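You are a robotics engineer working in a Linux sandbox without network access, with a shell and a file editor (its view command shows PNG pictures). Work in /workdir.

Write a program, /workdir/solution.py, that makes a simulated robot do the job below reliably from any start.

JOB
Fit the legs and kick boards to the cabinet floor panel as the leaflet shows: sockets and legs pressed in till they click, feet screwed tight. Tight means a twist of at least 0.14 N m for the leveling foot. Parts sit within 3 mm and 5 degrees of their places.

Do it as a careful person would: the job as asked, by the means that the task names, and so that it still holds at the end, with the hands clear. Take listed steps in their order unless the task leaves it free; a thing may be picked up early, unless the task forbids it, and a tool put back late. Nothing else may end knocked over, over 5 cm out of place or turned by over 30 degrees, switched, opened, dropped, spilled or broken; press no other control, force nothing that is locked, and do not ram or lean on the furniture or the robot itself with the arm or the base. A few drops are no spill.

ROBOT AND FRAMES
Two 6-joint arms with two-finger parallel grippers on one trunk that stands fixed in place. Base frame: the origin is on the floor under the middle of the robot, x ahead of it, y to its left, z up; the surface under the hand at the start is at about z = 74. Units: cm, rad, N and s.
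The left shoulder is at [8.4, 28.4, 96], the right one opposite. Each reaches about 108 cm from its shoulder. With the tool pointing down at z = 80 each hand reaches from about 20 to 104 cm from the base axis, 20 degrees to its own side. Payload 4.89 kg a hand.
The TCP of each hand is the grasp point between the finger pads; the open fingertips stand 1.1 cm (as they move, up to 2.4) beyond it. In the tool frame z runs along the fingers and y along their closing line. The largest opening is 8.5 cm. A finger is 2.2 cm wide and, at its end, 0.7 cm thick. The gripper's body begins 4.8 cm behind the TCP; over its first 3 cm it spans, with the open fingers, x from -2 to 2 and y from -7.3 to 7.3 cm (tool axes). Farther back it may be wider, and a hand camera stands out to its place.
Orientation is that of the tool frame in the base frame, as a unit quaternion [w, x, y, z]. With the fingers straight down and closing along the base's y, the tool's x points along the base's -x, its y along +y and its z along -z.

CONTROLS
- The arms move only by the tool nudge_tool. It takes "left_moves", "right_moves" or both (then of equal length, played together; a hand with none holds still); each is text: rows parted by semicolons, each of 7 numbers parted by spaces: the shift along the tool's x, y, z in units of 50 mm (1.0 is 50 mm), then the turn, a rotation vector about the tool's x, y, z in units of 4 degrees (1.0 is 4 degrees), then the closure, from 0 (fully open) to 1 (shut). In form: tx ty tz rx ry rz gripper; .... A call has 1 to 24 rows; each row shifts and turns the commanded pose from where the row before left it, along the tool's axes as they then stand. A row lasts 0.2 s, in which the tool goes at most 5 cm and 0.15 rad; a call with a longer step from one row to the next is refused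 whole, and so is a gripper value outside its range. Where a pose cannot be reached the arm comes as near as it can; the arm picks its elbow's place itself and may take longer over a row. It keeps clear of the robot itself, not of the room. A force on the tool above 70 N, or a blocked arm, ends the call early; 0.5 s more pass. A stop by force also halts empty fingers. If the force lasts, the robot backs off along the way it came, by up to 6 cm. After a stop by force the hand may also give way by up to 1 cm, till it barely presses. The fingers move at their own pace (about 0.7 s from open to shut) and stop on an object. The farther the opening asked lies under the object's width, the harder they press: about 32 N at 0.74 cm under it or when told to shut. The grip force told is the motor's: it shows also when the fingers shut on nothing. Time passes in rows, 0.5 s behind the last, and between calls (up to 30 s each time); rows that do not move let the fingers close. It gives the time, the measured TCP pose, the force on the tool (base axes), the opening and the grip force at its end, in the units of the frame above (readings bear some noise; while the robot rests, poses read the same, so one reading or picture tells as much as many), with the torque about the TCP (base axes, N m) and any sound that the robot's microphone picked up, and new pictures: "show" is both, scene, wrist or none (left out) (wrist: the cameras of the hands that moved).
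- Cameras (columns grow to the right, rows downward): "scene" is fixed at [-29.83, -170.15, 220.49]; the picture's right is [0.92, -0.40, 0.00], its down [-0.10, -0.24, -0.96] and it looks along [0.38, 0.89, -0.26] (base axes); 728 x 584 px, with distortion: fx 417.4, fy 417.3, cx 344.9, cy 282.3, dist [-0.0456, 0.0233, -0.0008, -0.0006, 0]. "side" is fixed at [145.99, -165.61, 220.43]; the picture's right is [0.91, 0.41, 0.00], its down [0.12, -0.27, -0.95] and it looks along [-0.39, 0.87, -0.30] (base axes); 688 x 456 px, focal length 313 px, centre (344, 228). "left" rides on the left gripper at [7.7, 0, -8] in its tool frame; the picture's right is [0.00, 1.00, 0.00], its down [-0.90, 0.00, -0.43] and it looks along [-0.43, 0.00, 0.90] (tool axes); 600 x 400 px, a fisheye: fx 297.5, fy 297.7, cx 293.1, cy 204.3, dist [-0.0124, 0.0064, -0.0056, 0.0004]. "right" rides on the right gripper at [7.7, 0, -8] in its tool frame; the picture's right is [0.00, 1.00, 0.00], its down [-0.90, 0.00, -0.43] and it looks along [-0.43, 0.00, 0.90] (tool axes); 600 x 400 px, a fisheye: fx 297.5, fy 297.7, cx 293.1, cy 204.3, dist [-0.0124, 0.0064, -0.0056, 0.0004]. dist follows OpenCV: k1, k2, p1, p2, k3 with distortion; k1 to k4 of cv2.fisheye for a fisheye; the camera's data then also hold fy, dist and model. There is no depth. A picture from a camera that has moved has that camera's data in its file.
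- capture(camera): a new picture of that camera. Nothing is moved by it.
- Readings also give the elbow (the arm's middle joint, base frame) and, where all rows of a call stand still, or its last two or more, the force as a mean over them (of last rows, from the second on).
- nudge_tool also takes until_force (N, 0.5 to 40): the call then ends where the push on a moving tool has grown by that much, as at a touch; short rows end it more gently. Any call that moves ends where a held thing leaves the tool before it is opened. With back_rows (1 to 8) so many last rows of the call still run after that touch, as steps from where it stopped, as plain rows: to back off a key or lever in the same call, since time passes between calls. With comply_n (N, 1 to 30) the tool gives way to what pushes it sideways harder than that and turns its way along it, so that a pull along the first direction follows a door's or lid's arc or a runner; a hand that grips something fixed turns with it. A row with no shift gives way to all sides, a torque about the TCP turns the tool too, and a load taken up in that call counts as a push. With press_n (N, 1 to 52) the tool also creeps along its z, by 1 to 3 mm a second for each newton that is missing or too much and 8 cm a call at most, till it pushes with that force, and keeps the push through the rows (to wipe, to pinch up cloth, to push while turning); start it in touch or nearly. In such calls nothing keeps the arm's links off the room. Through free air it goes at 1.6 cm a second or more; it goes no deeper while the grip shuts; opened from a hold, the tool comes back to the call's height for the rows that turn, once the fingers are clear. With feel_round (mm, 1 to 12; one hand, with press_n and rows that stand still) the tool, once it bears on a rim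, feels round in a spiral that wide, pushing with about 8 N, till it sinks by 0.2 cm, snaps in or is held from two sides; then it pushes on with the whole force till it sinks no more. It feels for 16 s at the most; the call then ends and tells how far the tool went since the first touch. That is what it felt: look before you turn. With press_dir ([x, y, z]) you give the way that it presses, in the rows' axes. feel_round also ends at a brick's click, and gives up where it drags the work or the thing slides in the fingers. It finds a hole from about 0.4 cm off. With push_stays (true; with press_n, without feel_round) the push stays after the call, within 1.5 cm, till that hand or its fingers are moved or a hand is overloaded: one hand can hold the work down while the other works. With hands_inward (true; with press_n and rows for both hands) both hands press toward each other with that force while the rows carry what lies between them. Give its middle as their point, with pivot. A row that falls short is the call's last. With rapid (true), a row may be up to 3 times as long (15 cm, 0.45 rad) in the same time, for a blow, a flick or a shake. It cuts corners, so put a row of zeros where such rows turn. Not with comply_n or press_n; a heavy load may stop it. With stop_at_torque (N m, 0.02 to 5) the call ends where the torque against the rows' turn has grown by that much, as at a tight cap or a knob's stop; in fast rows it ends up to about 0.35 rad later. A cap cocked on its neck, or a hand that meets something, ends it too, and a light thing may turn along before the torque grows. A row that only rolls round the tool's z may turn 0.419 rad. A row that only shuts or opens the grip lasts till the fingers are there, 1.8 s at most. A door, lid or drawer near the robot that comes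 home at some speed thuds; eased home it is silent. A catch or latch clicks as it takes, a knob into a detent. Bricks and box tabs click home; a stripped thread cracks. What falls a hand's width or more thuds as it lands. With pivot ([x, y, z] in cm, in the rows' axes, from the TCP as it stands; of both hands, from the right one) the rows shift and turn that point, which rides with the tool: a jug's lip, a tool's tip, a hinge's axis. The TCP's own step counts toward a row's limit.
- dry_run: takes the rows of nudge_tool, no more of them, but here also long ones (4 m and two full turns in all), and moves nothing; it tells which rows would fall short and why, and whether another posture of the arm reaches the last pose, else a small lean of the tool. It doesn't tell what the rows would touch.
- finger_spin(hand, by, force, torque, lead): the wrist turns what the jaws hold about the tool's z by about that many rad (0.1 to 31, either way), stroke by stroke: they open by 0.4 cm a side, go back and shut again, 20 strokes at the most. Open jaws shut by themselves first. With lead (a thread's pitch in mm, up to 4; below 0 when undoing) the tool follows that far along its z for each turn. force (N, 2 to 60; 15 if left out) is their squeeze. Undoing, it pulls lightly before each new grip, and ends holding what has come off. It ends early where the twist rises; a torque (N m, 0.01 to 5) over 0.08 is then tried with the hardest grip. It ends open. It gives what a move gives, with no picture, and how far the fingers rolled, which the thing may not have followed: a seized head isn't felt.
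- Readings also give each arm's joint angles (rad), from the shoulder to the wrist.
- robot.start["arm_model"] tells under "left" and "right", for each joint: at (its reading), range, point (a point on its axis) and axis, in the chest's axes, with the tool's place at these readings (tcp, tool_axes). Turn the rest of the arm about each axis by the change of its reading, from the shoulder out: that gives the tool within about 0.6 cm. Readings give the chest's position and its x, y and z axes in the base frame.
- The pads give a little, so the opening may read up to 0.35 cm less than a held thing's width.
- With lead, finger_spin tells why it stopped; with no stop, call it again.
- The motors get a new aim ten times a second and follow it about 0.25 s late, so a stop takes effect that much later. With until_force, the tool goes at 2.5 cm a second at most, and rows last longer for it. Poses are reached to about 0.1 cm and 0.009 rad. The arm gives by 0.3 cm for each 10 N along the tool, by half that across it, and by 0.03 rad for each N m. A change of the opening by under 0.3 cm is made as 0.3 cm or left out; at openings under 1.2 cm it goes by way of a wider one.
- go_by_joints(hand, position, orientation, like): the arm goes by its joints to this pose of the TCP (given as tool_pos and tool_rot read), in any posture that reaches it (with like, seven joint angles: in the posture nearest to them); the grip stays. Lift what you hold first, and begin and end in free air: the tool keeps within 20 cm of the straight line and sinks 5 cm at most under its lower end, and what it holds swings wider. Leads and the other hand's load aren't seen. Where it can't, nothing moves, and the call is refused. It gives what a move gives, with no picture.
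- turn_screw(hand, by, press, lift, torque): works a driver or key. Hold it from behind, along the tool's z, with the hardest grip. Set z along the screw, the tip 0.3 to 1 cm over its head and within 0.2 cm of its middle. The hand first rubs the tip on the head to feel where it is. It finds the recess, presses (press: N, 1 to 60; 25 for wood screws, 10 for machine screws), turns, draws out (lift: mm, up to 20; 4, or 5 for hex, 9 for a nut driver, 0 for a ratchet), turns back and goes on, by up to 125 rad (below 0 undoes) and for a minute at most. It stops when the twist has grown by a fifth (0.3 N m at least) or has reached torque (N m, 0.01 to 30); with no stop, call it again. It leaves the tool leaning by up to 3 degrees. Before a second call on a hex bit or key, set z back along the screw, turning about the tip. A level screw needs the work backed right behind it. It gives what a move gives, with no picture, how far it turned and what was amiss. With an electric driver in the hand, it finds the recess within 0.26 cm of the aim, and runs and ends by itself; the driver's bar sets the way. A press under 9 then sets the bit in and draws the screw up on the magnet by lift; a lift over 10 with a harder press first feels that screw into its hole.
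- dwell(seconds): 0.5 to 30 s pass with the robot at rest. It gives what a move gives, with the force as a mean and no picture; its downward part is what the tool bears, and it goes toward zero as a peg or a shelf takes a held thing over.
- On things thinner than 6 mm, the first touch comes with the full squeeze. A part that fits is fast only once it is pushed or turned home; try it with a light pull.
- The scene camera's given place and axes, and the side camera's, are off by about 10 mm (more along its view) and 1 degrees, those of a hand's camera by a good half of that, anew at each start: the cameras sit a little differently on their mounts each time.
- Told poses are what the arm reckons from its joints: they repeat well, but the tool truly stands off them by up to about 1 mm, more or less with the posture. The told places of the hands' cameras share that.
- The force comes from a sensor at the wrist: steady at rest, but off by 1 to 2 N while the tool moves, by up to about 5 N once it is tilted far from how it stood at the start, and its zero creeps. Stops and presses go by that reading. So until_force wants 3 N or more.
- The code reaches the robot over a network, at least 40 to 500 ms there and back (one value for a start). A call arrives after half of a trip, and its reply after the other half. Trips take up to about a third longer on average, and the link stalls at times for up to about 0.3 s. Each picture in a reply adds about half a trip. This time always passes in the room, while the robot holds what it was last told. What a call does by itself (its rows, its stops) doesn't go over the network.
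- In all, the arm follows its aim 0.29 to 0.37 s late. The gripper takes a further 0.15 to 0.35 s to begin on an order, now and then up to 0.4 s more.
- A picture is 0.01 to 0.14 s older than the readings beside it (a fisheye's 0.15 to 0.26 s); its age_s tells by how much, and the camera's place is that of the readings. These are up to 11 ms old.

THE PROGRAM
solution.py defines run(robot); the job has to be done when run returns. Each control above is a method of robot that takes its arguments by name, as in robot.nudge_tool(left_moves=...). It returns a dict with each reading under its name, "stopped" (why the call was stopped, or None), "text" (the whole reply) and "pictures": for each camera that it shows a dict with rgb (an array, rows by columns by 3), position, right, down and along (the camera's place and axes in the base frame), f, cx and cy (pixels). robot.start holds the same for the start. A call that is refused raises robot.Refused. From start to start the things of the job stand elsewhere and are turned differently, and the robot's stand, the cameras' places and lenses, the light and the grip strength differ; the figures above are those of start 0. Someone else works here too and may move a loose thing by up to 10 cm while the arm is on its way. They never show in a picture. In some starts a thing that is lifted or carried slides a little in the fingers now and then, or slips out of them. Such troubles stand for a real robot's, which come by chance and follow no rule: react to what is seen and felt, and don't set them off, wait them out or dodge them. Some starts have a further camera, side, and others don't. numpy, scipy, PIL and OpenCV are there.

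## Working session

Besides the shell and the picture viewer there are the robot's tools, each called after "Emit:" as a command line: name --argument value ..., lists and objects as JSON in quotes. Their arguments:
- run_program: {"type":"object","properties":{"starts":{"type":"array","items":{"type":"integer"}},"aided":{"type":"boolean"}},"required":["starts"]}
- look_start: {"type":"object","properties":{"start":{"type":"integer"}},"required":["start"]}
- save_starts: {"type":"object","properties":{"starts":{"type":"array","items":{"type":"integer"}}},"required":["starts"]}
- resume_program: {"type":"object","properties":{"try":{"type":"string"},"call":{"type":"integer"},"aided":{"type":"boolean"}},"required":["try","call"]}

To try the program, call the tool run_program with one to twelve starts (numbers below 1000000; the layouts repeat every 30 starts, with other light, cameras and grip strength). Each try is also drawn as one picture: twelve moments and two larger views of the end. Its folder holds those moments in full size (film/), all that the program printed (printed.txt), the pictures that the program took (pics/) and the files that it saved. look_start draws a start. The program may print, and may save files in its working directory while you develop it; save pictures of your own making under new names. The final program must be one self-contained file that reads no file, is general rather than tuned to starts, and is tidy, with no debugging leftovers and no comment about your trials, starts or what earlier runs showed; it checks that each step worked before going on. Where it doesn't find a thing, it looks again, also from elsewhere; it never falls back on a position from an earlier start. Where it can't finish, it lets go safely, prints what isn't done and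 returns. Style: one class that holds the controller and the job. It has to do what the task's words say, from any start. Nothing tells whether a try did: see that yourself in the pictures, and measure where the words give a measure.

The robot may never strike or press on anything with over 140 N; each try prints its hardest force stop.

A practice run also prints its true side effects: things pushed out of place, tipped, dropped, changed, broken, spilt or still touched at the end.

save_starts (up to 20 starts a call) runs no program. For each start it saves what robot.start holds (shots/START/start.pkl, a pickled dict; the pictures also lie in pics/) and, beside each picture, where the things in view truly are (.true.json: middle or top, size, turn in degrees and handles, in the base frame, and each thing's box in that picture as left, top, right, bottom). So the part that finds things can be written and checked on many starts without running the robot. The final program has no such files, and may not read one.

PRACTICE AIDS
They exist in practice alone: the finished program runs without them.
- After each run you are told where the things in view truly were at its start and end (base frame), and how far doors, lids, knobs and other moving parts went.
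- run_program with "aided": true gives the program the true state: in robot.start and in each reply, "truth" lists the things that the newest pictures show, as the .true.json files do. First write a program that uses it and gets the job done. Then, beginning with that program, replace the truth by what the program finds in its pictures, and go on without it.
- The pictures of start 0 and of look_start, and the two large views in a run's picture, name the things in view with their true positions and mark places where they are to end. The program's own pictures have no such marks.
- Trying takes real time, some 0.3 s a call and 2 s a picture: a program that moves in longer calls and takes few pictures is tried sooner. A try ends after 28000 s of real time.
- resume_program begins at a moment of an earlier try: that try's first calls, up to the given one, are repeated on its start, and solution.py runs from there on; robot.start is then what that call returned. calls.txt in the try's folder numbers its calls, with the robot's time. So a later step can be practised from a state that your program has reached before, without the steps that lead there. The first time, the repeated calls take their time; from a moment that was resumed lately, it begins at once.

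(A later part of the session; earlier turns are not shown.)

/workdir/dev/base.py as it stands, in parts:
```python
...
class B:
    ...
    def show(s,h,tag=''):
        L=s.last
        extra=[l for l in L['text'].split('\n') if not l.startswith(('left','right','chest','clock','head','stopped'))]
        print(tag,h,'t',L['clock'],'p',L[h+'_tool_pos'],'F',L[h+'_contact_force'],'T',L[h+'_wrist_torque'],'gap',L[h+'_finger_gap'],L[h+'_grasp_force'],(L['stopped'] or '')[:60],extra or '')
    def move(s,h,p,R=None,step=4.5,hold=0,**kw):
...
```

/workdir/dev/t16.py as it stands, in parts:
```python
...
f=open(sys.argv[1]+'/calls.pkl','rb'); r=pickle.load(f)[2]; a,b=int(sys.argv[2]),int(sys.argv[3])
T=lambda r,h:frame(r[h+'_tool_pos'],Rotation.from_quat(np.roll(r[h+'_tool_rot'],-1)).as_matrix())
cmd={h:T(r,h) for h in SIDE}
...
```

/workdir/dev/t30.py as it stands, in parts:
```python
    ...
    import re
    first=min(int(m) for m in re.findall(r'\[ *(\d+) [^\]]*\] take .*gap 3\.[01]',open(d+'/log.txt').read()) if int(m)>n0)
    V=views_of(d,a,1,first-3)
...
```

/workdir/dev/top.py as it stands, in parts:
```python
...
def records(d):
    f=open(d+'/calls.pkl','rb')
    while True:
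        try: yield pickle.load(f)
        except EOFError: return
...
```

```bash
cd /workdir/dev; cat > t32.py <<'E'
from top import *
import re
for d in sorted(glob.glob(sys.argv[1])):
    S=sorted(glob.glob(d+'/st_*connector.pkl'))
    if not S: continue
    n0=int(S[-1].split('st_')[-1][:4]); out=[]
    for n,(name,kw,r) in enumerate(records(d)):
        if n>n0 and r.get('truth'):
            T={t['name']:t for t in r['truth']}
            c=[t for k,t in T.items() if 'connector' in k]; p=[t for k,t in T.items() if 'panel' in k]
            if c and p and abs(c[0]['centre'][2]-79.9)<.3:
                e=((c[0]['yaw']-p[0]['yaw'])+45)%90-45
                if not out or out[-1][1]!=e: out.append((n,e))
    P=[l.split(']')[0].split()[-3].strip('[')+':'+l.split('az')[-1].strip() for l in open(d+'/log.txt') if 'part connector' in l]
    print(d[-11:],out,P)
E
python3 t32.py '../runs/01[5679]_start*'
```

```text
015_start31 [(335, 1.0), (451, 0.0), (487, 1.0), (492, 0.0), (568, 1.0), (574, 0.0), (589, 1.0), (595, 0.0), (623, 1.0), (624, 0.0), (625, 1.0), (637, 0.0), (638, 1.0), (639, 0.0), (656, 1.0), (673, 0.0), (684, 1.0), (686, 0.0), (740, 1.0)] ['338:-0.2', '346:-0.0']
015_start39 [(285, 3.0), (310, 4.0), (343, 3.0), (362, 4.0), (414, 3.0), (431, 4.0), (446, 3.0), (643, 4.0), (658, 5.0), (659, 4.0), (673, 5.0)] ['288:0.5', '296:0.9']
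015_start41 [(408, -6.0), (434, -5.0), (436, -6.0), (450, -5.0), (464, -6.0), (474, -5.0), (510, -6.0), (525, -5.0), (564, -4.0), (565, -5.0), (587, -4.0), (588, -5.0)] ['411:-0.5', '419:-0.2']
015_start43 [(272, -1.0), (316, 0.0), (416, -1.0), (465, 0.0), (469, -1.0), (476, 0.0), (487, -1.0), (496, 0.0), (498, -1.0), (499, 0.0), (501, -1.0), (504, 0.0), (515, -1.0), (531, 0.0)] ['275:-0.6', '283:-0.8']
016_start33 [] []
016_start35 [(439, 0.0), (461, 1.0), (489, 0.0), (515, 1.0), (516, 0.0)] ['410:-0.3', '418:-0.3', '420:-0.4', '428:-0.6', '430:-0.3', '438:-0.2', '440:-0.5', '448:-0.5']
016_start37 [(293, 1.0), (321, 0.0), (326, 1.0), (379, 0.0), (413, 1.0), (467, 0.0), (487, 1.0), (488, 0.0), (494, 1.0), (538, 0.0)] ['296:-0.2', '304:0.1']
016_start45 [(298, 0.0), (323, 1.0), (337, 0.0), (354, 1.0), (355, 0.0), (359, 1.0), (361, 0.0), (365, 1.0), (367, 0.0), (437, -1.0), (441, 0.0), (442, -1.0), (446, 0.0), (447, -1.0), (451, 0.0), (452, -1.0), (456, 0.0), (457, -1.0), (463, 0.0), (484, 1.0), (519, 0.0), (521, 1.0), (570, 0.0), (578, 1.0)] ['301:0.4', '309:0.2']
016_start48 [(570, 1.0), (624, 0.0), (701, 1.0), (769, 0.0), (775, 1.0), (787, 0.0), (792, 1.0)] ['561:-0.1', '569:0.1', '571:-0.1', '579:0.0']
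017_start32 [(429, -2.0), (453, -1.0), (527, -2.0)] ['432:-0.3', '439:0.1']
017_start34 [(330, 0.0), (409, -1.0), (415, 0.0), (462, -1.0), (464, 0.0)] ['333:-0.2', '340:-0.0']
017_start36 [(388, 4.0), (410, 5.0), (412, 4.0)] ['347:[ 347  847.4   113]   part connector False 0.13', '391:0.0', '398:0.6']
017_start38 [(328, -1.0), (442, 0.0), (470, -1.0), (541, 0.0)] ['331:0.2', '338:0.1']
017_start63 [] []
017_start72 [(271, -15.0), (318, 4.0), (399, 3.0), (413, 4.0), (430, 3.0), (447, 4.0), (472, 3.0), (480, 4.0), (496, 3.0), (528, 4.0), (530, 3.0), (531, 4.0)] ['321:0.1', '328:0.8']
017_start86 [(317, 1.0), (364, 0.0), (365, 1.0), (372, 0.0), (401, 1.0), (405, 0.0), (416, 1.0), (486, 2.0), (487, 1.0), (493, 2.0), (499, 1.0), (500, 2.0), (501, 1.0), (507, 2.0), (508, 1.0)] ['320:-0.3', '327:-0.2']
019_start40 [(291, 0.0), (315, 1.0), (317, 0.0), (387, 1.0), (410, 0.0), (470, 1.0), (479, 0.0), (530, 1.0)] ['294:0.0', '301:-0.0']
019_start44 [(299, -2.0), (322, -1.0), (324, -2.0), (336, -1.0), (468, 0.0), (484, -1.0), (489, 0.0), (490, -1.0)] ['302:-0.4', '309:-0.1']
019_start46 [(259, -1.0), (281, 0.0), (283, -1.0), (341, 0.0), (367, -1.0), (388, 0.0), (439, -1.0), (445, 0.0), (494, -1.0)] ['262:0.2', '269:0.2']
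019_start47 [(264, 2.0), (328, 1.0), (356, 2.0), (369, 1.0), (393, 2.0)] ['267:0.0', '274:0.1']
019_start49 [(280, 2.0)] ['283:0.5', '290:0.1']
019_start50 [(253, 4.0), (368, 3.0), (372, 4.0), (440, 3.0), (445, 4.0), (475, 3.0), (482, 4.0)] ['256:0.8', '263:0.8']
019_start53 [(259, 6.0), (370, 5.0), (371, 6.0), (375, 5.0), (406, 6.0), (444, 5.0), (450, 6.0), (451, 5.0)] ['262:0.7', '269:0.5']
019_start54 [(285, 0.0), (399, 1.0), (400, 0.0), (404, 1.0), (422, 0.0), (426, 1.0), (481, 0.0), (521, 1.0)] ['288:-0.1', '295:-0.2']
019_start55 [(301, -1.0), (327, -2.0), (332, -1.0), (333, -2.0), (353, -1.0), (390, -2.0), (401, -1.0), (520, -2.0), (521, -1.0), (527, -2.0), (528, -1.0), (629, 0.0)] ['304:-0.1', '311:-0.5']
019_start57 [(264, 2.0), (316, 1.0), (363, 0.0), (384, 1.0)] ['267:0.6', '274:0.1']
019_start59 [(322, -1.0), (428, 0.0), (429, -1.0)] ['325:-0.5', '332:-0.4']
```

```bash
cd /workdir; grep -nE 'TROUBLE|plan |inspect|take|enter|=====|sound|secure|release|pushed' runs/019_start51/log.txt | sed -n 28,120p | cut -c1-175
```

```text
65:[ 104  321.2    80] secure True
66:[ 104  321.2    80] ===== leg [8.5 9.5]
67:[ 104  321.2    80] plan right leg [ 82.05 -31.4   79.47] tilt 0.1 az 136.4 cost 0.2 final True open 5.2 lean 10->10 cam [4.53 7.84 9.42] tcp [0.04 0.07 2.88] goal [87.17  
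68:[ 110  338.6    80] take [ 82.   -31.3   79.52] tilt 0.6 az 135.9 moved [0.12 0.84] score [0.71] gap 3.16 24.5 F [ 0.4 -0.3 -0.2] | truth d [-0.1   0.1   0.02] yaw -79.0 ti
72:[ 120  360.8    81] enter True -0.76 lined [-0.02  0.05  0.04] [-0.41  0.03 -0.  ]
73:[ 122  368.2    81]   sound heard: snap
75:[ 122  368.2    81]   release at -0.04
76:[ 124  373.5    81] secure True
77:[ 124  373.5    81] ===== leg [ 8.5 -9.5]
78:[ 124  373.5    81] plan right leg [ 63.89 -32.42  76.8 ] tilt 90.0 az -21.6 cost 5.0 final True open 5.2 lean 40->50 cam [-11.99  -0.     0.51] tcp [-0.91 -0.    1.27] goa
79:[ 129  388.0    83] inspect True leg [ 63.72 -32.66  76.79] tilt 90.0 az 158.3 0.66 bore 1.06 moved [  0.29 179.83] | truth d [ 0.02 -0.06 -0.01] yaw -112.0 tilt 90
80:[ 129  388.0    84] plan left leg [ 63.72 -32.66  76.79] tilt 90.0 az 158.3 cost 4.5 final True open 5.2 lean 52->40 cam [-10.97  -2.94   3.95] tcp [-0.3  -0.08  2.78] goal
81:[ 136  412.1    84] take [ 63.6  -32.65  76.81] tilt 89.5 az 158.0 moved [0.13 0.55] score [0.68] gap 3.16 25.2 F [-0.2 -0.1 -2.3] | truth d [-0.1  -0.05  0.01] yaw -111.0 
85:[ 146  436.3    85] enter True -0.70 lined [ 0.01 -0.05 -0.09] [0.16 0.03 0.16]
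87:[ 149  447.4    85]   sound heard: snap
89:[ 149  447.4    85]   release at -0.30
90:[ 151  453.0    85] secure True
91:[ 151  453.0    85] ===== leg [-8.5  9.5]
92:[ 151  453.0    86] plan left leg [ 76.71 -30.45  76.79] tilt 90.0 az 75.4 cost 6.0 final True open 5.2 lean 52->40 cam [-11.65   3.12   4.8 ] tcp [-0.99  0.26  3.62] goal 
93:[ 156  468.0    88] inspect True leg [ 76.75 -30.46  76.81] tilt 89.9 az 75.3 0.76 bore 1.65 moved [0.05 0.15] | truth d [-0.15 -0.06  0.01] yaw -15.0 tilt 90
94:[ 156  468.0    88] plan left leg [ 76.75 -30.46  76.81] tilt 89.9 az 75.3 cost 5.7 final True open 5.2 lean 52->40 cam [-11.65   3.12   4.8 ] tcp [-0.99  0.26  3.62] goal 
95:[ 176  534.3    96] inspect False leg [ 76.75 -30.46  76.81] tilt 89.9 az 75.3 0.76 bore 1.65 moved [0. 0.] | truth d [5.65 1.04 0.01] yaw -10.0 tilt 90
96:[ 176  534.3    96] take [ 76.75 -30.46  76.81] tilt 89.9 az 75.3 moved [0. 0.] score [0.15 0.32 0.32 0.32 0.39 0.36 0.39 0.29 0.29 0.29 0.15 0.22 0.12 0.21 0.21 0.02 0.01 
98:[ 176  534.3    96] TROUBLE the leg is not where it was
99:[ 178  542.5    96] ===== leg [-8.5  9.5]
112:[ 213  687.4   175] inspect False connector [111.13 -66.87  78.17] tilt 44.7 az -2.1 0.49 bore 0.00 moved [0. 0.] | truth d [ 21.14 -40.77  -1.56] yaw 179.0 tilt 0
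114:[ 246  819.4   222] inspect False connector [74.56  8.26 76.88] tilt 90.1 az 0.8 0.41 bore 0.00 moved [0. 0.] | truth d [-15.84  35.09  -3.26] yaw 179.0 tilt 0
116:[ 280  954.3   268] inspect False connector [73.22  8.07 76.92] tilt 86.9 az -177.2 0.45 bore 0.00 moved [0. 0.] | truth d [-17.23  34.81  -3.23] yaw 179.0 tilt 0
118:[ 314 1092.5   316] inspect False connector [100.87 -15.26  79.1 ] tilt 50.1 az -0.4 0.48 bore 0.00 moved [0. 0.] | truth d [10.89 11.98 -0.7 ] yaw 179.0 tilt 0
120:[ 314 1092.5   317] plan right leg [ 76.67 -36.85  76.81] tilt 90.0 az 91.6 cost 6.0 final True open 5.2 lean 30->60 cam [-11.81  -0.    -1.57] tcp [-1.03  0.    1.1 ] goa
121:[ 319 1116.0   319] inspect True leg [ 76.63 -36.73  76.79] tilt 90.0 az 91.3 0.74 bore 1.72 moved [0.13 0.36] | truth d [ 0.03 -0.03 -0.01] yaw -178.0 tilt 90
122:[ 319 1116.0   320] plan right leg [ 76.63 -36.73  76.79] tilt 90.0 az 91.3 cost 6.1 final True open 5.2 lean 30->60 cam [-11.81   0.    -1.57] tcp [-1.03  0.    1.1 ] goa
123:[ 324 1131.8   320] take [ 76.67 -36.68  76.96] tilt 90.2 az 91.5 moved [0.18 0.67] score [0.74] gap 3.16 24.6 F [ 1.1 -1.9  0.6] | truth d [0.07 0.02 0.16] yaw -179.0 til
128:[ 335 1155.9   321] enter False 0.98 lined [0.01 0.01 0.01] [-0.08  0.07  0.23]
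133:[ 343 1171.4   321] enter False 0.95 lined [ 0.02 -0.01  0.03] [ 0.06  0.32 -0.21]
138:[ 352 1188.9   322] enter False 0.97 lined [-0.02  0.01 -0.02] [ 0.08 -0.03 -0.  ]
141:[ 358 1200.7   322] enter False 0.95 lined [ 0.02 -0.04 -0.07] [ 0.08 -0.03 -0.  ]
144:[ 363 1210.8   322] enter False 0.96 lined [-0.01 -0.02  0.02] [ 0.08 -0.03 -0.  ]
147:[ 367 1219.1   322] enter False 1.00 lined [ 0.02 -0.01  0.02] [-0.06  0.11  0.14]
153:[ 384 1260.5   325] enter False 1.03 lined [ 0.01 -0.    0.06] [ 0.31  0.02 -0.1 ]
156:[ 390 1271.8   325] enter False 0.97 lined [-0.06 -0.01  0.06] [ 0.31  0.02 -0.1 ]
159:[ 396 1283.7   325] enter False 1.00 lined [ 0.02 -0.07  0.02] [ 0.31  0.02 -0.1 ]
162:[ 402 1295.3   325] enter False 0.99 lined [-0.03 -0.    0.01] [ 0.31  0.02 -0.1 ]
167:[ 411 1313.6   326] enter True -0.54 lined [ 0.01 -0.04  0.06] [-0.1   0.22 -0.  ]
168:[ 413 1320.8   326]   sound heard: snap
170:[ 413 1320.8   326]   release at -0.09
171:[ 415 1326.2   326] secure True
172:[ 415 1326.2   326] ===== leg [-8.5 -9.5]
173:[ 415 1326.2   326] plan right leg [ 71.14 -31.71  76.77] tilt 90.0 az -99.8 cost 5.5 final True open 5.2 lean 30->60 cam [-11.81  -0.    -1.57] tcp [-1.03  0.    1.1 ] go
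174:[ 420 1339.1   328] inspect True leg [ 71.12 -31.7   76.8 ] tilt 90.0 az -100.0 0.78 bore 2.25 moved [0.03 0.23] | truth d [ 0.02 -0.2  -0.  ] yaw -10.0 tilt 90
175:[ 420 1339.1   328] plan right leg [ 71.12 -31.7   76.8 ] tilt 90.0 az -100.0 cost 5.4 final True open 5.2 lean 30->60 cam [-11.81  -0.    -1.57] tcp [-1.03  0.    1.1 ] g
176:[ 425 1353.6   328] take [ 71.08 -31.67  76.8 ] tilt 89.2 az -100.0 moved [0.05 0.81] score [0.7] gap 3.13 24.5 F [-0.3 -2.2 -0.8] | truth d [-0.02 -0.17  0.  ] yaw -10.0 
181:[ 434 1375.3   329] enter False 1.04 lined [ 0.04 -0.01  0.01] [ 0.03  0.21 -0.  ]
186:[ 444 1394.2   329] enter False 0.97 lined [ 0.05 -0.04  0.02] [ 0.1   0.16 -0.  ]
191:[ 454 1413.0   330] enter False 1.01 lined [-0.03  0.05  0.02] [-0.19 -0.04 -0.09]
194:[ 458 1421.0   330] enter False 0.95 lined [-0.01  0.03  0.01] [-0.19 -0.04 -0.09]
197:[ 464 1433.0   330] enter False 1.01 lined [-0.08  0.05  0.07] [-0.35 -0.26 -0.14]
200:[ 468 1441.1   330] enter False 0.95 lined [-0.02  0.02 -0.05] [-0.38 -0.36 -0.13]
205:[ 483 1480.8   334] enter True -0.66 lined [0.02 0.07 0.05] [-0.15  0.08  0.12]
206:[ 484 1486.8   334]   sound heard: snap
208:[ 484 1486.8   334]   release at -0.06
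209:[ 486 1492.0   334] secure True
210:[ 486 1492.0   334] ===== front board [-12.3    1.33]
211:[ 486 1492.0   334] plan right front board [ 77.66 -44.11  79.32] tilt 0.1 az 11.0 cost 0.3 final True open 3.2 lean 0->0 cam [-8.36  0.   11.39] tcp [-0.66  0.    3.39] g
212:[ 492 1506.9   334] take [ 77.67 -44.07  79.31] tilt 0.3 az 10.8 moved [0.05 0.35] score [0.77] gap 1.21 25.0 F [-0.1  0.7 -1. ] | truth d [ 0.08  0.   -0.08] yaw 11.0 til
217:[ 504 1533.5   334] enter False 1.00 lined [-0.05  0.    0.02] [ 0.06 -0.11 -0.32]
221:[ 512 1550.9   335] enter True -1.11 lined [ 0.   -0.06  0.01] [ 0.04 -0.11 -0.36]
224:[ 514 1558.8   335]   release at -0.15
225:[ 516 1563.3   335] secure True
226:[ 516 1563.3   335] ===== side board [  1.36 -13.3 ]
227:[ 516 1563.3   335] plan right side board [ 79.6  -52.69  79.33] tilt 0.1 az 10.7 cost 0.3 final True open 3.2 lean 0->0 cam [-11.06  -0.    11.39] tcp [-3.36  0.    3.39]
228:[ 521 1576.5   335] take [ 79.65 -52.67  79.35] tilt 0.8 az 10.7 moved [0.05 0.66] score [0.73] gap 1.21 25.2 F [ 0.1 -1.8 -0.2] | truth d [ 0.06  0.   -0.02] yaw 11.0 til
232:[ 530 1598.1   336] enter True -1.03 lined [-0.01  0.06  0.02] [0.07 0.06 0.08]
233:[ 531 1600.8   336]   sound heard: pop
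235:[ 532 1603.6   336]   sound heard: snap, pop
238:[ 533 1605.4   336]   release at 1.27
239:[ 534 1607.3   336]   sound heard: pop
240:[ 535 1610.4   336] secure False
245:[ 542 1628.0   337]   pushed False
246:[ 542 1628.0   337] TROUBLE the side board is not home
247:[ 542 1628.0   337] ===== leg [8.5 9.5]
253:[ 551 1654.5   337]   pushed False
254:[ 551 1654.5   337] TROUBLE the leg is not home
255:[ 551 1654.5   337] ===== leg [8.5 9.5]
261:[ 560 1679.9   338]   pushed False
262:[ 560 1679.9   338] TROUBLE the leg is not home
263:[ 560 1679.9   338] ===== leg [8.5 9.5]
269:[ 569 1705.7   339]   pushed False
270:[ 569 1705.7   339] TROUBLE the leg is not home
271:[ 569 1705.7   339] ===== leg [8.5 9.5]
277:[ 578 1731.5   339]   pushed False
278:[ 578 1731.5   339] TROUBLE the leg is not home
```

```bash
cd /workdir; grep -A22 '===== leg \[8.5 9.5\]' runs/019_start57/log.txt | head -24 | cut -c1-200; grep -c 'pop' runs/01[4-9]*/log.txt | grep -v ':0'; grep -B2 'pop' runs/01[4-7]*/log.txt | cut -c1-200 | head -30
```

```text
[ 101  307.3    76] ===== leg [8.5 9.5]
[ 101  307.3    76] plan right leg [ 82.75 -30.21  79.43] tilt 0.1 az -108.8 cost 0.8 final True open 5.2 lean 20->20 cam [ 7.17 -7.17  7.74] tcp [ 0.12 -0.12  2.86] goal [92.27  0.74 80.62] (0.1s)
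[ 107  323.6    76] take [ 82.83 -30.25  79.5 ] tilt 0.5 az -109.0 moved [0.11 0.51] score [0.72] gap 3.2 35.5 F [ 0.   0.1 -0.2] | truth d [0.23 0.15 0.1 ] yaw -90.0 tilt 0
[ 110  329.8    76]   held d [ 0.   -0.04 -0.04] [ 0.17  0.12 -0.03] score [0.6  0.59] | truth d [0.2  0.15 0.1 ] yaw -71.0 tilt 1
[ 110  329.8    77]   panel d [0.1  0.07 0.02] [-0.05  0.07 -0.16] score 0.66 | truth d [0.11 0.09 0.11] yaw -90.0 tilt 0
[ 116  343.1    77]   sink 1.00 5 free r p [92.38  0.66 84.79] F [-0.2 -0.4 -0.7] T [ 0.09 -0.03  0.01] gap 3.2 
[ 116  343.1    77] enter True -0.64 lined [0.   0.   0.05] [ 0.42  0.19 -0.05]
[ 118  350.5    77]   sink 1.66 28 free r p [92.41  0.71 83.51] F [-2.6 -1.  16. ] T [ 0.02  0.11 -0.01] gap 3.2 
[ 119  354.6    77]   sound heard: snap
[ 119  354.6    77]   sink 0.38 34 free r p [92.36  0.71 83.4 ] F [-12.1  -7.4  34.7] T [-0.11  0.25  0.  ] gap 3.2 
[ 119  354.6    77]   release at -0.03
[ 121  360.1    77] secure True
[ 121  360.1    77] ===== leg [ 8.5 -9.5]
[ 121  360.1    77] plan right leg [ 66.3  -31.54  76.54] tilt 75.6 az -24.8 cost 3.7 final True open 5.2 lean 26->50 cam [-11.99  -0.     2.41] tcp [-0.91 -0.    3.17] goal [ 92.41 -18.21  80.62] (0.
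[ 126  373.6    79] inspect True leg [ 66.22 -31.58  76.68] tilt 73.9 az -25.3 0.66 bore 2.75 moved [0.16 1.76] | truth d [0.22 0.02 0.08] yaw 140.0 tilt 74
[ 126  373.6    79] plan right leg [ 66.22 -31.58  76.68] tilt 73.9 az -25.3 cost 3.0 final True open 5.2 lean 24->50 cam [-11.45  -0.     1.96] tcp [-0.38 -0.    2.72] goal [ 92.41 -18.21  80.62] (0.
[ 131  387.3    79] take [ 66.26 -31.6   76.68] tilt 73.9 az -25.3 moved [0.04 0.07] score [0.69] gap 3.2 35.7 F [-1.2  2.2  2.5] | truth d [ 0.26 -0.1   0.08] yaw 140.0 tilt 75
[ 135  395.6    80]   held d [0.05 0.01 0.27] [ 0.95 -0.73 -0.33] score [0.64 0.62] | truth d [ 0.25 -0.01  0.11] yaw 161.0 tilt 2
[ 135  395.6    80]   panel d [ 0.06 -0.12 -0.02] [0.04 0.06 0.03] score 0.57 | truth d [ 0.18 -0.03  0.1 ] yaw -90.0 tilt 0
[ 141  408.5    80]   sink 0.93 5 free r p [ 92.   -18.22  84.9 ] F [ 3.7  0.2 -0.1] T [-0.02  0.01 -0.04] gap 3.2 
[ 141  408.5    80] enter True -0.58 lined [-0.05  0.02 -0.02] [-0.13 -0.2   0.08]
[ 143  415.6    80]   sound heard: snap
[ 143  415.6    80]   sink 1.72 28 free r p [ 92.   -18.2   83.47] F [-4.8 -1.7 16.7] T [-0.07  0.32 -0.01] gap 3.16 
--
runs/019_start51/log.txt:3
runs/019_start57/log.txt:1
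```

```bash
cd /workdir/dev; cat > t33.py <<'E'
from top import *
d=sys.argv[1]; xy=np.array(eval(sys.argv[2])); lo,hi=int(sys.argv[3]),int(sys.argv[4]); last=None
for n,(name,kw,r) in enumerate(records(d)):
    if lo<=n<=hi and r.get('truth'):
        o=[(t['name'][:14],t['centre'],t['tilt'],t['yaw']) for t in r['truth'] if np.linalg.norm(np.array(t['centre'][:2])-xy)<float(sys.argv[5])]
        if o!=last: print(n,o)
        last=o
E
python3 t33.py ../runs/019_start57 '(92.4,.7)' 108 440 2 | cut -c1-230 | head -40; sed -n 204,222p ../runs/019_start57/log.txt | cut -c1-200; sed -n 100,119p ../runs/019_start51/log.txt | cut -c1-200
```

```text
108 [('leg socket', [92.3, 0.7, 76.5], 0, 73.0)]
111 [('cabinet leg', [92.3, 0.7, 84.3], 1, -71.0), ('leg socket', [92.3, 0.7, 76.5], 0, 73.0)]
112 [('cabinet leg', [92.3, 0.7, 83.6], 1, -71.0), ('leg socket', [92.3, 0.7, 76.5], 0, 73.0)]
113 [('cabinet leg', [92.3, 0.5, 82.8], 1, -71.0), ('leg socket', [92.3, 0.7, 76.5], 0, 73.0)]
114 [('cabinet leg', [92.3, 0.7, 82.8], 1, -71.0), ('leg socket', [92.3, 0.7, 76.5], 0, 73.0)]
115 [('cabinet leg', [92.3, 0.7, 82.9], 1, -71.0), ('leg socket', [92.3, 0.7, 76.5], 0, 73.0)]
116 [('cabinet leg', [92.3, 0.7, 81.9], 1, -71.0), ('leg socket', [92.3, 0.7, 76.5], 0, 73.0)]
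117 [('cabinet leg', [92.3, 0.7, 80.6], 0, -71.0), ('leg socket', [92.3, 0.7, 76.5], 0, 73.0)]
118 [('cabinet leg', [92.3, 0.7, 80.6], 1, -71.0), ('leg socket', [92.3, 0.7, 76.5], 0, 73.0)]
119 [('cabinet leg', [92.3, 0.7, 80.5], 0, -71.0), ('leg socket', [92.3, 0.7, 76.5], 0, 73.0)]
288 [('cabinet leg', [92.3, 0.9, 80.5], 0, -71.0), ('leg socket', [92.3, 0.9, 76.5], 0, 73.0)]
294 [('cabinet leg', [92.5, 0.7, 80.5], 0, -71.0), ('leg socket', [92.5, 0.7, 76.5], 0, 73.0)]
301 [('cabinet leg', [92.4, 0.7, 80.5], 0, -71.0), ('leg socket', [92.4, 0.7, 76.5], 0, 73.0)]
307 [('cabinet leg', [92.5, 0.7, 80.5], 0, -71.0), ('leg socket', [92.5, 0.7, 76.5], 0, 73.0)]
316 [('cabinet leg', [92.6, 0.6, 80.5], 0, -71.0), ('leg socket', [92.6, 0.6, 76.5], 0, 73.0)]
322 [('cabinet leg', [92.5, 0.7, 80.5], 0, -71.0), ('leg socket', [92.5, 0.7, 76.5], 0, 73.0)]
323 [('cabinet leg', [92.6, 0.6, 80.5], 0, -71.0), ('leg socket', [92.6, 0.6, 76.5], 0, 73.0)]
352 [('leveling foot', [92.4, 0.5, 88.5], 0, -97.0), ('cabinet leg', [92.6, 0.6, 80.5], 0, -71.0), ('leg socket', [92.6, 0.6, 76.5], 0, 73.0)]
353 [('leveling foot', [92.5, 0.5, 87.6], 0, -97.0), ('cabinet leg', [92.6, 0.6, 80.5], 0, -71.0), ('leg socket', [92.6, 0.6, 76.5], 0, 73.0)]
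354 [('leveling foot', [92.5, 0.5, 87.0], 0, -97.0), ('cabinet leg', [92.6, 0.6, 80.5], 0, -71.0), ('leg socket', [92.6, 0.6, 76.5], 0, 73.0)]
355 [('leveling foot', [92.4, 0.6, 87.0], 0, -97.0), ('cabinet leg', [92.6, 0.6, 80.5], 0, -71.0), ('leg socket', [92.6, 0.6, 76.5], 0, 73.0)]
356 [('leveling foot', [92.4, 0.5, 87.0], 0, -97.0), ('cabinet leg', [92.6, 0.6, 80.5], 0, -71.0), ('leg socket', [92.6, 0.6, 76.5], 0, 73.0)]
357 [('leveling foot', [92.5, 0.5, 86.1], 0, -97.0), ('cabinet leg', [92.5, 0.5, 80.4], 0, -71.0), ('leg socket', [92.5, 0.5, 76.5], 0, 73.0)]
358 [('leveling foot', [92.5, 0.5, 86.0], 0, -97.0), ('cabinet leg', [92.5, 0.5, 80.4], 0, -71.0), ('leg socket', [92.5, 0.5, 76.5], 0, 73.0)]
359 [('leveling foot', [92.5, 0.5, 86.0], 0, -142.0), ('cabinet leg', [92.5, 0.5, 80.4], 0, -71.0), ('leg socket', [92.5, 0.5, 76.5], 0, 73.0)]
360 [('leveling foot', [92.5, 0.6, 86.0], 0, -142.0), ('cabinet leg', [92.5, 0.6, 80.4], 0, -71.0), ('leg socket', [92.5, 0.6, 76.5], 0, 73.0)]
363 [('leveling foot', [92.7, 0.5, 86.0], 0, -145.0), ('cabinet leg', [92.7, 0.5, 80.4], 0, -71.0), ('leg socket', [92.7, 0.5, 76.5], 0, 73.0)]
364 [('leveling foot', [92.7, 0.5, 85.9], 0, 103.0), ('cabinet leg', [92.7, 0.5, 80.4], 0, -71.0), ('leg socket', [92.7, 0.5, 76.5], 0, 73.0)]
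368 [('leveling foot', [92.7, 0.5, 85.9], 0, 101.0), ('cabinet leg', [92.7, 0.5, 80.4], 0, -71.0), ('leg socket', [92.7, 0.5, 76.5], 0, 73.0)]
369 [('leveling foot', [92.7, 0.5, 85.7], 0, -11.0), ('cabinet leg', [92.7, 0.5, 80.4], 0, -72.0), ('leg socket', [92.7, 0.5, 76.5], 0, 73.0)]
373 [('leveling foot', [92.8, 0.5, 85.7], 0, -11.0), ('cabinet leg', [92.7, 0.5, 80.4], 0, -72.0), ('leg socket', [92.8, 0.5, 76.5], 0, 73.0)]
374 [('leveling foot', [92.8, 0.6, 85.6], 0, -124.0), ('cabinet leg', [92.7, 0.6, 80.4], 0, -72.0), ('leg socket', [92.8, 0.6, 76.5], 0, 73.0)]
375 [('leveling foot', [92.8, 0.6, 85.6], 0, -124.0), ('cabinet leg', [92.8, 0.6, 80.4], 0, -72.0), ('leg socket', [92.8, 0.6, 76.5], 0, 73.0)]
379 [('leveling foot', [92.8, 0.6, 85.5], 0, 124.0), ('cabinet leg', [92.8, 0.6, 80.4], 0, -72.0), ('leg socket', [92.8, 0.6, 76.5], 0, 73.0)]
384 [('leveling foot', [92.8, 0.6, 85.4], 0, 12.0), ('cabinet leg', [92.8, 0.6, 80.4], 0, -72.0), ('leg socket', [92.8, 0.6, 76.5], 0, 72.0)]
388 [('leveling foot', [92.8, 0.6, 85.4], 0, 12.0), ('cabinet leg', [92.8, 0.6, 80.4], 0, -72.0), ('leg socket', [92.8, 0.6, 76.5], 0, 73.0)]
389 [('leveling foot', [92.8, 0.6, 85.2], 0, -84.0), ('cabinet leg', [92.8, 0.5, 80.4], 0, -72.0), ('leg socket', [92.8, 0.6, 76.5], 0, 72.0)]
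390 [('leveling foot', [92.8, 0.5, 85.2], 0, -104.0), ('cabinet leg', [92.8, 0.5, 80.4], 0, -72.0), ('leg socket', [92.8, 0.5, 76.5], 0, 73.0)]
394 [('leveling foot', [92.8, 0.6, 85.2], 0, -105.0), ('cabinet leg', [92.8, 0.5, 80.4], 0, -72.0), ('leg socket', [92.8, 0.6, 76.5], 0, 72.0)]
395 [('leveling foot', [92.9, 0.5, 85.1], 0, 159.0), ('cabinet leg', [92.9, 0.5, 80.4], 0, -72.0), ('leg socket', [92.9, 0.5, 76.5], 0, 72.0)]
[ 408 1112.2    99]   row STOP err [1.18 0.67] r p [92.34  0.72 88.29] F [ 1.8  1.6 -0.3] T [-0.01  0.09 -0.16] gap 4.76 in row 8 (right hand): the torque grew by the amount asked; th
[ 408 1112.2    99]   tighten False [-0.14]
[ 408 1112.2    99]   stroke True sank 0.13 r p [92.34  0.72 88.29] F [ 1.8  1.6 -0.3] T [-0.01  0.09 -0.16] gap 4.76 in row 8 (right hand): the torque grew by the amount asked; th
[ 413 1123.0    99]   row STOP err [  0.92 111.44] r p [92.87  0.05 87.37] F [-0.1 -1.5 -0.8] T [ 0.15 -0.02 -0.23] gap 4.76 in row 2 (right hand): the torque grew by the amount asked; th
[ 418 1130.8    99]   tighten True [-0.2   0.26  0.28  0.27  0.27  0.53]
[ 418 1130.8    99]   stroke True sank 0.03 r p [92.77  0.07 87.34] F [ 5.7  1.  -0.4] T [0.18 0.02 0.47] gap 4.76 
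[ 422 1137.5    99] screwed True
[ 422 1137.5    99] secure True
[ 422 1137.5    99] ===== leg [8.5 9.5]
[ 424 1140.7    99]   panel d [ 0.03 -0.01 -0.  ] [-0.02  0.06 -1.37] score 0.51 | truth d [0.12 0.04 0.08] yaw -91.0 tilt 0
[ 424 1140.7   100]   part leg True 0.53 [-0.03 -0.01  0.  ] tilt 0.0 az 0.0
[ 424 1140.7   100] TROUBLE the fingertips do not reach the leg
[ 424 1140.7   100] ===== leg [8.5 9.5]
[ 426 1144.0   100]   panel d [ 0.01 -0.03 -0.01] [-0.04  0.07 -0.16] score 0.55 | truth d [0.13 0.01 0.07] yaw -91.0 tilt 0
[ 426 1144.0   100]   part leg True 0.55 [-0.08  0.01 -0.  ] tilt 0.3 az -0.0
[ 426 1144.0   100] TROUBLE the fingertips do not reach the leg
[ 426 1144.0   100] ===== leg [8.5 9.5]
[ 428 1147.2   101]   panel d [ 0.   -0.    0.01] [-0.03  0.07  0.  ] score 0.54 | truth d [0.13 0.01 0.08] yaw -91.0 tilt 0
[ 428 1147.2   101]   part leg True 0.57 [-0.09 -0.   -0.25] tilt 0.6 az -0.0
[ 185  562.5    99]   panel d [0.12 0.   0.01] [-0.05 -0.04 -0.3 ] score 0.74 | truth d [ 0.01 -0.16  0.03] yaw -90.0 tilt 0
[ 195  585.9   120]    found front board [ 77.66 -44.11  79.32] tilt 0.1 az 11.0 0.67
[ 195  585.9   120]    found side board [ 79.6  -52.69  79.33] tilt 0.1 az 10.7 0.6
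[ 195  585.9   157]    found leg [ 76.67 -36.85  76.81] tilt 90.0 az 91.6 0.72
[ 195  585.9   157]    found leg [ 71.14 -31.71  76.77] tilt 90.0 az -99.8 0.72
[ 195  585.9   157]    found connector [111.13 -66.87  78.17] tilt 44.7 az -2.1 0.49
[ 195  585.9   157] survey right panel:0.79 rack:0.25 leaflet:0.76 tray:0.75
[ 195  585.9   157]       front board [ 77.66 -44.11  79.32] tilt 0.1 az 11.0 0.67 
[ 195  585.9   157]       side board [ 79.6  -52.69  79.33] tilt 0.1 az 10.7 0.6 
[ 195  585.9   157]       leg [ 76.67 -36.85  76.81] tilt 90.0 az 91.6 0.72 bore 0.76
[ 195  585.9   157]       leg [ 71.14 -31.71  76.77] tilt 90.0 az -99.8 0.72 bore 0.80
[ 195  585.9   157]       connector [111.13 -66.87  78.17] tilt 44.7 az -2.1 0.49 
[ 213  687.4   175] inspect False connector [111.13 -66.87  78.17] tilt 44.7 az -2.1 0.49 bore 0.00 moved [0. 0.] | truth d [ 21.14 -40.77  -1.56] yaw 179.0 tilt 0
[ 229  732.2   203]    found connector [74.56  8.26 76.88] tilt 90.1 az 0.8 0.41
[ 246  819.4   222] inspect False connector [74.56  8.26 76.88] tilt 90.1 az 0.8 0.41 bore 0.00 moved [0. 0.] | truth d [-15.84  35.09  -3.26] yaw 179.0 tilt 0
[ 263  866.3   249]    found connector [73.22  8.07 76.92] tilt 86.9 az -177.2 0.45
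[ 280  954.3   268] inspect False connector [73.22  8.07 76.92] tilt 86.9 az -177.2 0.45 bore 0.00 moved [0. 0.] | truth d [-17.23  34.81  -3.23] yaw 179.0 tilt 0
[ 297 1002.1   298]    found connector [100.87 -15.26  79.1 ] tilt 50.1 az -0.4 0.48
[ 314 1092.5   316] inspect False connector [100.87 -15.26  79.1 ] tilt 50.1 az -0.4 0.48 bore 0.00 moved [0. 0.] | truth d [10.89 11.98 -0.7 ] yaw 179.0 tilt 0
[ 314 1092.5   316] missing {'connector': 1}
```

```bash
cd /workdir; grep -h 'survey left' runs/01[4-9]*/log.txt | sed 's/.*survey left//' | tr ' ' '\n' | grep : | awk -F: '{a[$1]=a[$1]" "$2} END{for(k in a) print k,a[k]}' | while read k v; do echo $k $(echo $v | tr ' ' '\n' | sort -n | tr '\n' ' '); done;  grep -h 'survey right' runs/01[4-9]*/log.txt | grep tray | sed 's/.*rack:\([0-9.]*\).*/\1/' | sort -n | tr '\n' ' '; cat dev/t26.py; cd dev; python3 t26.py 'leg' '../runs/019_*' | head -70
```

```text
panel 0.46 0.46 0.47 0.49 0.51 0.63 0.71 0.71 0.72 0.73 0.73 0.74 0.75 0.76 0.76 0.76 0.76 0.76 0.77 0.77 0.78 0.78 0.79 0.79 0.80 0.80 0.80 0.81 0.82 0.82 0.82 0.82 0.82 0.83 0.83
leaflet 0.50 0.70 0.75 0.75 0.75 0.76 0.76 0.76 0.77 0.78 0.78 0.78 0.79 0.80 0.80 0.80 0.80 0.80 0.80 0.80 0.81 0.81 0.81 0.81 0.81 0.82 0.82 0.82 0.83 0.83 0.84 0.84 0.84 0.85 0.87
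rack 0.33 0.33 0.36 0.37 0.38 0.39 0.39 0.39 0.39 0.41 0.42 0.42 0.42 0.42 0.43 0.43 0.43 0.44 0.44 0.44 0.44 0.44 0.45 0.45 0.45 0.45 0.45 0.45 0.46 0.48 0.48 0.49 0.52 0.55 0.56
tray 0.66 0.68 0.70 0.70 0.72 0.75 0.75 0.75 0.76 0.76 0.76 0.77 0.77 0.77 0.77 0.77 0.77 0.77 0.77 0.77 0.77 0.79 0.79 0.79 0.79 0.80 0.80 0.80 0.80 0.80 0.81 0.81 0.82 0.82 0.82
0.23 0.25 0.36 0.46 0.46 0.46 0.46 0.47 0.47 0.48 0.48 0.49 0.49 0.50 0.50 0.51 0.51 0.52 0.52 0.53 0.56 0.57 0.58 0.58 0.58 0.58 0.60 0.61 0.62 0.62 0.62 0.62 0.62 0.63 0.63 0.63 0.65 0.65 0.65 0.66 0.68 import re,glob,sys
for d in sorted(sum((glob.glob(p) for p in sys.argv[2:]),[])):
    plan=None; out=[]; n=0; rows=[]
    for l in open(d+'/log.txt'):
        m=re.search(r'plan (\w+) ([a-z ]+) \[.*final (\w+).*lean (\d+)->(\d+)',l)
        if m: plan=m.groups(); first=True
        m=re.search(r'held d.*truth d \[(.*?)\]',l)
        if m and plan and plan[2]=='True' and first: first=False; rows.append([plan[1],plan[0][0],plan[4],' '.join(m.group(1).split()),0])
        if 'enter False' in l and rows: rows[-1][4]+=1
    print(d[5:],'; '.join(f'{r[0][:3]} {r[1]}{r[2]} [{r[3]}] x{r[4]}' for r in rows if re.search(sys.argv[1],r[0]) and (r[0]=='connector' or int(r[2])>=50 or r[4]>1)))
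ns/019_start40 leg r50 [-0.04 -0.02 0.05] x0; leg r50 [0.01 -0.17 0.03] x0; leg r60 [0.03 -0.07 0.06] x0
ns/019_start44 leg r50 [0.03 0.06 0.1] x0; leg r60 [0.06 0.02 0.02] x6
ns/019_start46 leg r60 [0.01 0.03 0.09] x1; leg l50 [-0.03 -0.13 0.04] x0
ns/019_start47 leg l60 [-0.15 0.04 0.19] x0; leg l50 [0.03 0.03 0.11] x0; leg r50 [-0. 0.15 0.08] x0
ns/019_start49 leg r50 [0.04 0.04 0.02] x0; leg r70 [-0.08 0.01 -0.04] x2
ns/019_start50 leg r50 [0.08 0.05 0.08] x0; leg r50 [-0.04 0.07 0.15] x0
ns/019_start51 leg r60 [-0.09 -0.1 -0.07] x10; leg r60 [-0.1 0.05 -0.02] x6
ns/019_start53 leg r70 [0.02 -0.02 0.13] x0
ns/019_start54 leg r70 [0.04 0.01 0.09] x0; leg r50 [0.03 -0.02 0.1] x0
ns/019_start55 leg r60 [0.06 -0.08 0.03] x0; leg r60 [0.16 -0.03 0.01] x0
ns/019_start57 leg r50 [0.25 -0.01 0.11] x0; leg l50 [-0.02 -0.1 0.03] x0; leg r60 [0.18 0.04 0.19] x0
ns/019_start59 leg r50 [0.03 -0.04 0.02] x0; leg r70 [0.06 0.02 0.07] x0
```

```bash
cd /workdir/dev; cat > t34.py <<'E'
from top import *
import re
for d in sys.argv[1:]:
    E={}; shape=None
    for l in open(d+'/log.txt'):
        m=re.match(r'\[ *(\d+) ',l)
        if not m: continue
        if '=====' in l: shape=l.split('=====')[1].strip(); first=int(m[1])
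        if ' enter ' in l and 'leg' in shape: E.setdefault((first,shape),[]).append((int(m[1]),'True' in l))
    E={k:v for k,v in E.items() if len(v)>2}; want={n-(not ok):(k,ok) for k,v in E.items() for n,ok in v}; seen=None
    for n,(name,kw,r) in enumerate(records(d)):
        if r.get('truth'): seen=r['truth']
        if n in want:
            L=max((t for t in seen if 'cabinet leg' in t['name']),key=lambda t:t['centre'][2]); S=min((t for t in seen if 'socket' in t['name']),key=lambda t:np.linalg.norm(np.subtract(t['centre'],L['centre'])))
            h=list(kw)[0].split('_')[0]
            print(d[-7:],want[n],np.subtract(L['centre'],S['centre']),L['tilt'],'tool',r[h+'_tool_pos'],'F',r[h+'_contact_force'],'T',r[h+'_wrist_torque'])
E
python3 t34.py ../runs/019_start51 ../runs/019_start44 | cut -c1-200; sed -n 123,168p ../runs/019_start51/log.txt | grep -E 'held|panel' | cut -c1-200; ls ../runs/019_start51/ov | tr '\n' ' '
```

```text
start51 ((178, 'leg [-8.5  9.5]'), False) [0.  0.2 6.1] 3 tool [69.72, -0.13, 83.46] F [0.3, -1.1, 1.0] T [0.18, -0.05, 0.09]
start51 ((178, 'leg [-8.5  9.5]'), False) [0.  0.1 6.1] 3 tool [69.68, -0.17, 83.46] F [0.3, -0.9, 0.6] T [0.19, -0.06, 0.1]
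start51 ((178, 'leg [-8.5  9.5]'), False) [-0.1  0.   5.9] 2 tool [69.61, -0.3, 83.29] F [0.5, -2.3, -0.7] T [0.12, -0.07, 0.1]
start51 ((178, 'leg [-8.5  9.5]'), False) [0.1 0.2 6.1] 2 tool [69.77, -0.11, 83.48] F [0.1, -1.7, 0.4] T [0.25, -0.12, 0.1]
start51 ((178, 'leg [-8.5  9.5]'), False) [0.1 0.1 6.1] 2 tool [69.77, -0.19, 83.46] F [-0.1, -1.1, 0.1] T [0.29, -0.19, 0.04]
start51 ((178, 'leg [-8.5  9.5]'), False) [0.  0.1 6. ] 2 tool [69.63, -0.15, 83.42] F [-0.1, -1.7, -0.3] T [0.13, -0.11, 0.01]
start51 ((178, 'leg [-8.5  9.5]'), False) [ 0.  -0.1  5.9] 2 tool [69.64, -0.33, 83.35] F [-1.1, -1.5, -1.0] T [0.26, -0.08, 0.09]
start51 ((178, 'leg [-8.5  9.5]'), False) [-0.1  0.2  6.1] 2 tool [69.58, -0.04, 83.51] F [-0.8, -1.5, 1.0] T [0.24, -0.13, 0.01]
start51 ((178, 'leg [-8.5  9.5]'), False) [-0.1 -0.1  5.9] 2 tool [69.56, -0.33, 83.27] F [0.4, -2.0, -0.2] T [0.14, -0.09, 0.09]
start51 ((178, 'leg [-8.5  9.5]'), False) [0.1 0.1 6.1] 2 tool [69.74, -0.14, 83.49] F [-0.5, -1.2, 0.4] T [0.29, -0.2, 0.03]
start51 ((178, 'leg [-8.5  9.5]'), True) [-0.1 -0.1  5.5] 2 tool [69.58, -0.34, 82.92] F [-1.3, -4.0, 0.0] T [0.07, -0.09, 0.03]
start51 ((415, 'leg [-8.5 -9.5]'), False) [0.1 0.1 5.9] 1 tool [69.26, -17.49, 83.61] F [1.9, 0.0, -0.5] T [0.05, 0.09, -0.07]
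start51 ((415, 'leg [-8.5 -9.5]'), False) [0.1 0.  5.9] 1 tool [69.27, -17.5, 83.63] F [1.4, -0.3, -1.0] T [-0.01, 0.09, -0.1]
start51 ((415, 'leg [-8.5 -9.5]'), False) [0.  0.  5.9] 2 tool [69.21, -17.4, 83.6] F [2.0, -1.1, 0.1] T [0.04, 0.17, -0.09]
start51 ((415, 'leg [-8.5 -9.5]'), False) [0.2 0.  6.1] 2 tool [69.33, -17.49, 83.73] F [1.5, 0.2, -0.7] T [0.0, 0.12, -0.12]
start51 ((415, 'leg [-8.5 -9.5]'), False) [0.  0.1 5.9] 2 tool [69.12, -17.46, 83.55] F [2.1, 0.2, -0.6] T [0.03, 0.07, -0.09]
start51 ((415, 'leg [-8.5 -9.5]'), False) [0.1 0.  6. ] 2 tool [69.28, -17.41, 83.68] F [1.5, -0.4, 0.2] T [0.03, 0.18, -0.13]
start51 ((415, 'leg [-8.5 -9.5]'), True) [0.  0.  5.3] 1 tool [69.21, -17.47, 83.07] F [2.4, -0.8, -1.6] T [0.0, 0.06, -0.07]
start44 ((169, 'leg [-8.5 -9.5]'), False) [ 0.2 -0.1  6. ] 2 tool [71.76, -17.13, 83.77] F [1.4, 2.8, 1.3] T [-0.18, -0.02, -0.34]
start44 ((169, 'leg [-8.5 -9.5]'), False) [ 0.2 -0.1  6. ] 2 tool [71.72, -17.18, 83.79] F [1.4, 2.7, 1.1] T [-0.15, -0.05, -0.28]
start44 ((169, 'leg [-8.5 -9.5]'), False) [0.  0.  5.8] 1 tool [71.54, -17.09, 83.58] F [-2.2, 3.5, 1.1] T [-0.07, 0.13, -0.27]
start44 ((169, 'leg [-8.5 -9.5]'), False) [ 0.3 -0.1  6.1] 2 tool [71.84, -17.17, 83.83] F [1.5, 2.5, 0.9] T [-0.12, -0.05, -0.26]
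start44 ((169, 'leg [-8.5 -9.5]'), False) [0.  0.  5.9] 2 tool [71.57, -17.1, 83.64] F [-0.8, 3.5, 0.0] T [-0.1, 0.11, -0.32]
start44 ((169, 'leg [-8.5 -9.5]'), False) [0.2 0.  6. ] 2 tool [71.72, -17.04, 83.79] F [0.8, 2.5, 1.0] T [-0.13, -0.05, -0.26]
start44 ((169, 'leg [-8.5 -9.5]'), True) [-0.1  0.   5.2] 2 tool [71.42, -17.06, 83.01] F [0.5, 3.8, -1.0] T [-0.14, -0.02, -0.3]
[ 327 1139.7   321]   held d [-0.04  0.03 -0.06] [ 0.2   2.57 -0.14] score [0.66 0.66] | truth d [-0.09 -0.1  -0.07] yaw 145.0 tilt 0
[ 327 1139.7   321]   panel d [-0.11  0.09 -0.03] [-0.08  0.08  0.01] score 0.60 | truth d [-0.1  -0.07  0.  ] yaw -90.0 tilt 0
[ 337 1158.3   321]   held d [ 0.01 -0.04 -0.01] [-0.16 -0.16  0.1 ] score [0.68 0.68] | truth d [-0.09 -0.11 -0.03] yaw 144.0 tilt 3
[ 337 1158.3   321]   panel d [-0.   -0.    0.01] [-0.06  0.07 -0.03] score 0.60 | truth d [-0.1  -0.08  0.01] yaw -90.0 tilt 0
[ 345 1173.7   321]   held d [0.   0.04 0.03] [-0.03 -0.25  0.01] score [0.73 0.73] | truth d [-0.07 -0.15 -0.  ] yaw 144.0 tilt 2
[ 345 1173.7   322]   panel d [-0.01  0.02  0.  ] [-0.04  0.04  0.01] score 0.60 | truth d [-0.12 -0.06  0.01] yaw -90.0 tilt 0
[ 373 1232.6   325]   panel d [ 0.12 -0.1   0.01] [ 0.11 -0.21  0.01] score 0.70 | truth d [ 0.01 -0.16  0.02] yaw -90.0 tilt 0
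[ 376 1243.9   325]   held d [ 0.01 -0.05  0.02] [ 0.14 -0.88 -0.09] score [0.74 0.74] | truth d [-0.01 -0.11 -0.09] yaw 141.0 tilt 3
[ 376 1243.9   325]   panel d [-0.08  0.09 -0.01] [-0.08  0.05 -0.04] score 0.59 | truth d [-0.07 -0.08  0.01] yaw -90.0 tilt 0
[ 404 1297.6   325]   held d [-0.02  0.03 -0.02] [-0.04  0.04  0.02] score [0.7 0.7] | truth d [-0.04 -0.09 -0.07] yaw 141.0 tilt 2
[ 404 1297.6   326]   panel d [-0.01  0.02  0.03] [-0.04  0.06  0.01] score 0.61 | truth d [-0.08 -0.06  0.04] yaw -90.0 tilt 0
0042_take.jpg 0045_aim.jpg 0059_take.jpg 0062_aim.jpg 0076_take.jpg 0079_aim.jpg 0092_take.jpg 0095_aim.jpg 0110_take.jpg 0114_aim.jpg 0129_inspect.jpg 0136_take.jpg 0140_aim.jpg 0156_inspect.jpg 0176_inspect.jpg 0176_take.jpg 0185_aim.jpg 0213_inspect.jpg 0246_inspect.jpg 0280_inspect.jpg 0314_inspect.jpg 0319_inspect.jpg 0324_take.jpg 0327_aim.jpg 0337_aim.jpg 0345_aim.jpg 0373_aim.jpg 0376_aim.jpg 0404_aim.jpg 0420_inspect.jpg 0425_take.jpg 0428_aim.jpg 0436_aim.jpg 0446_aim.jpg 0475_aim.jpg 0477_aim.jpg 0492_take.jpg 0496_aim.jpg 0506_aim.jpg 0521_take.jpg 0524_aim.jpg 0537_aim.jpg 0544_aim.jpg 0553_aim.jpg 0562_aim.jpg 0571_aim.jpg 
```

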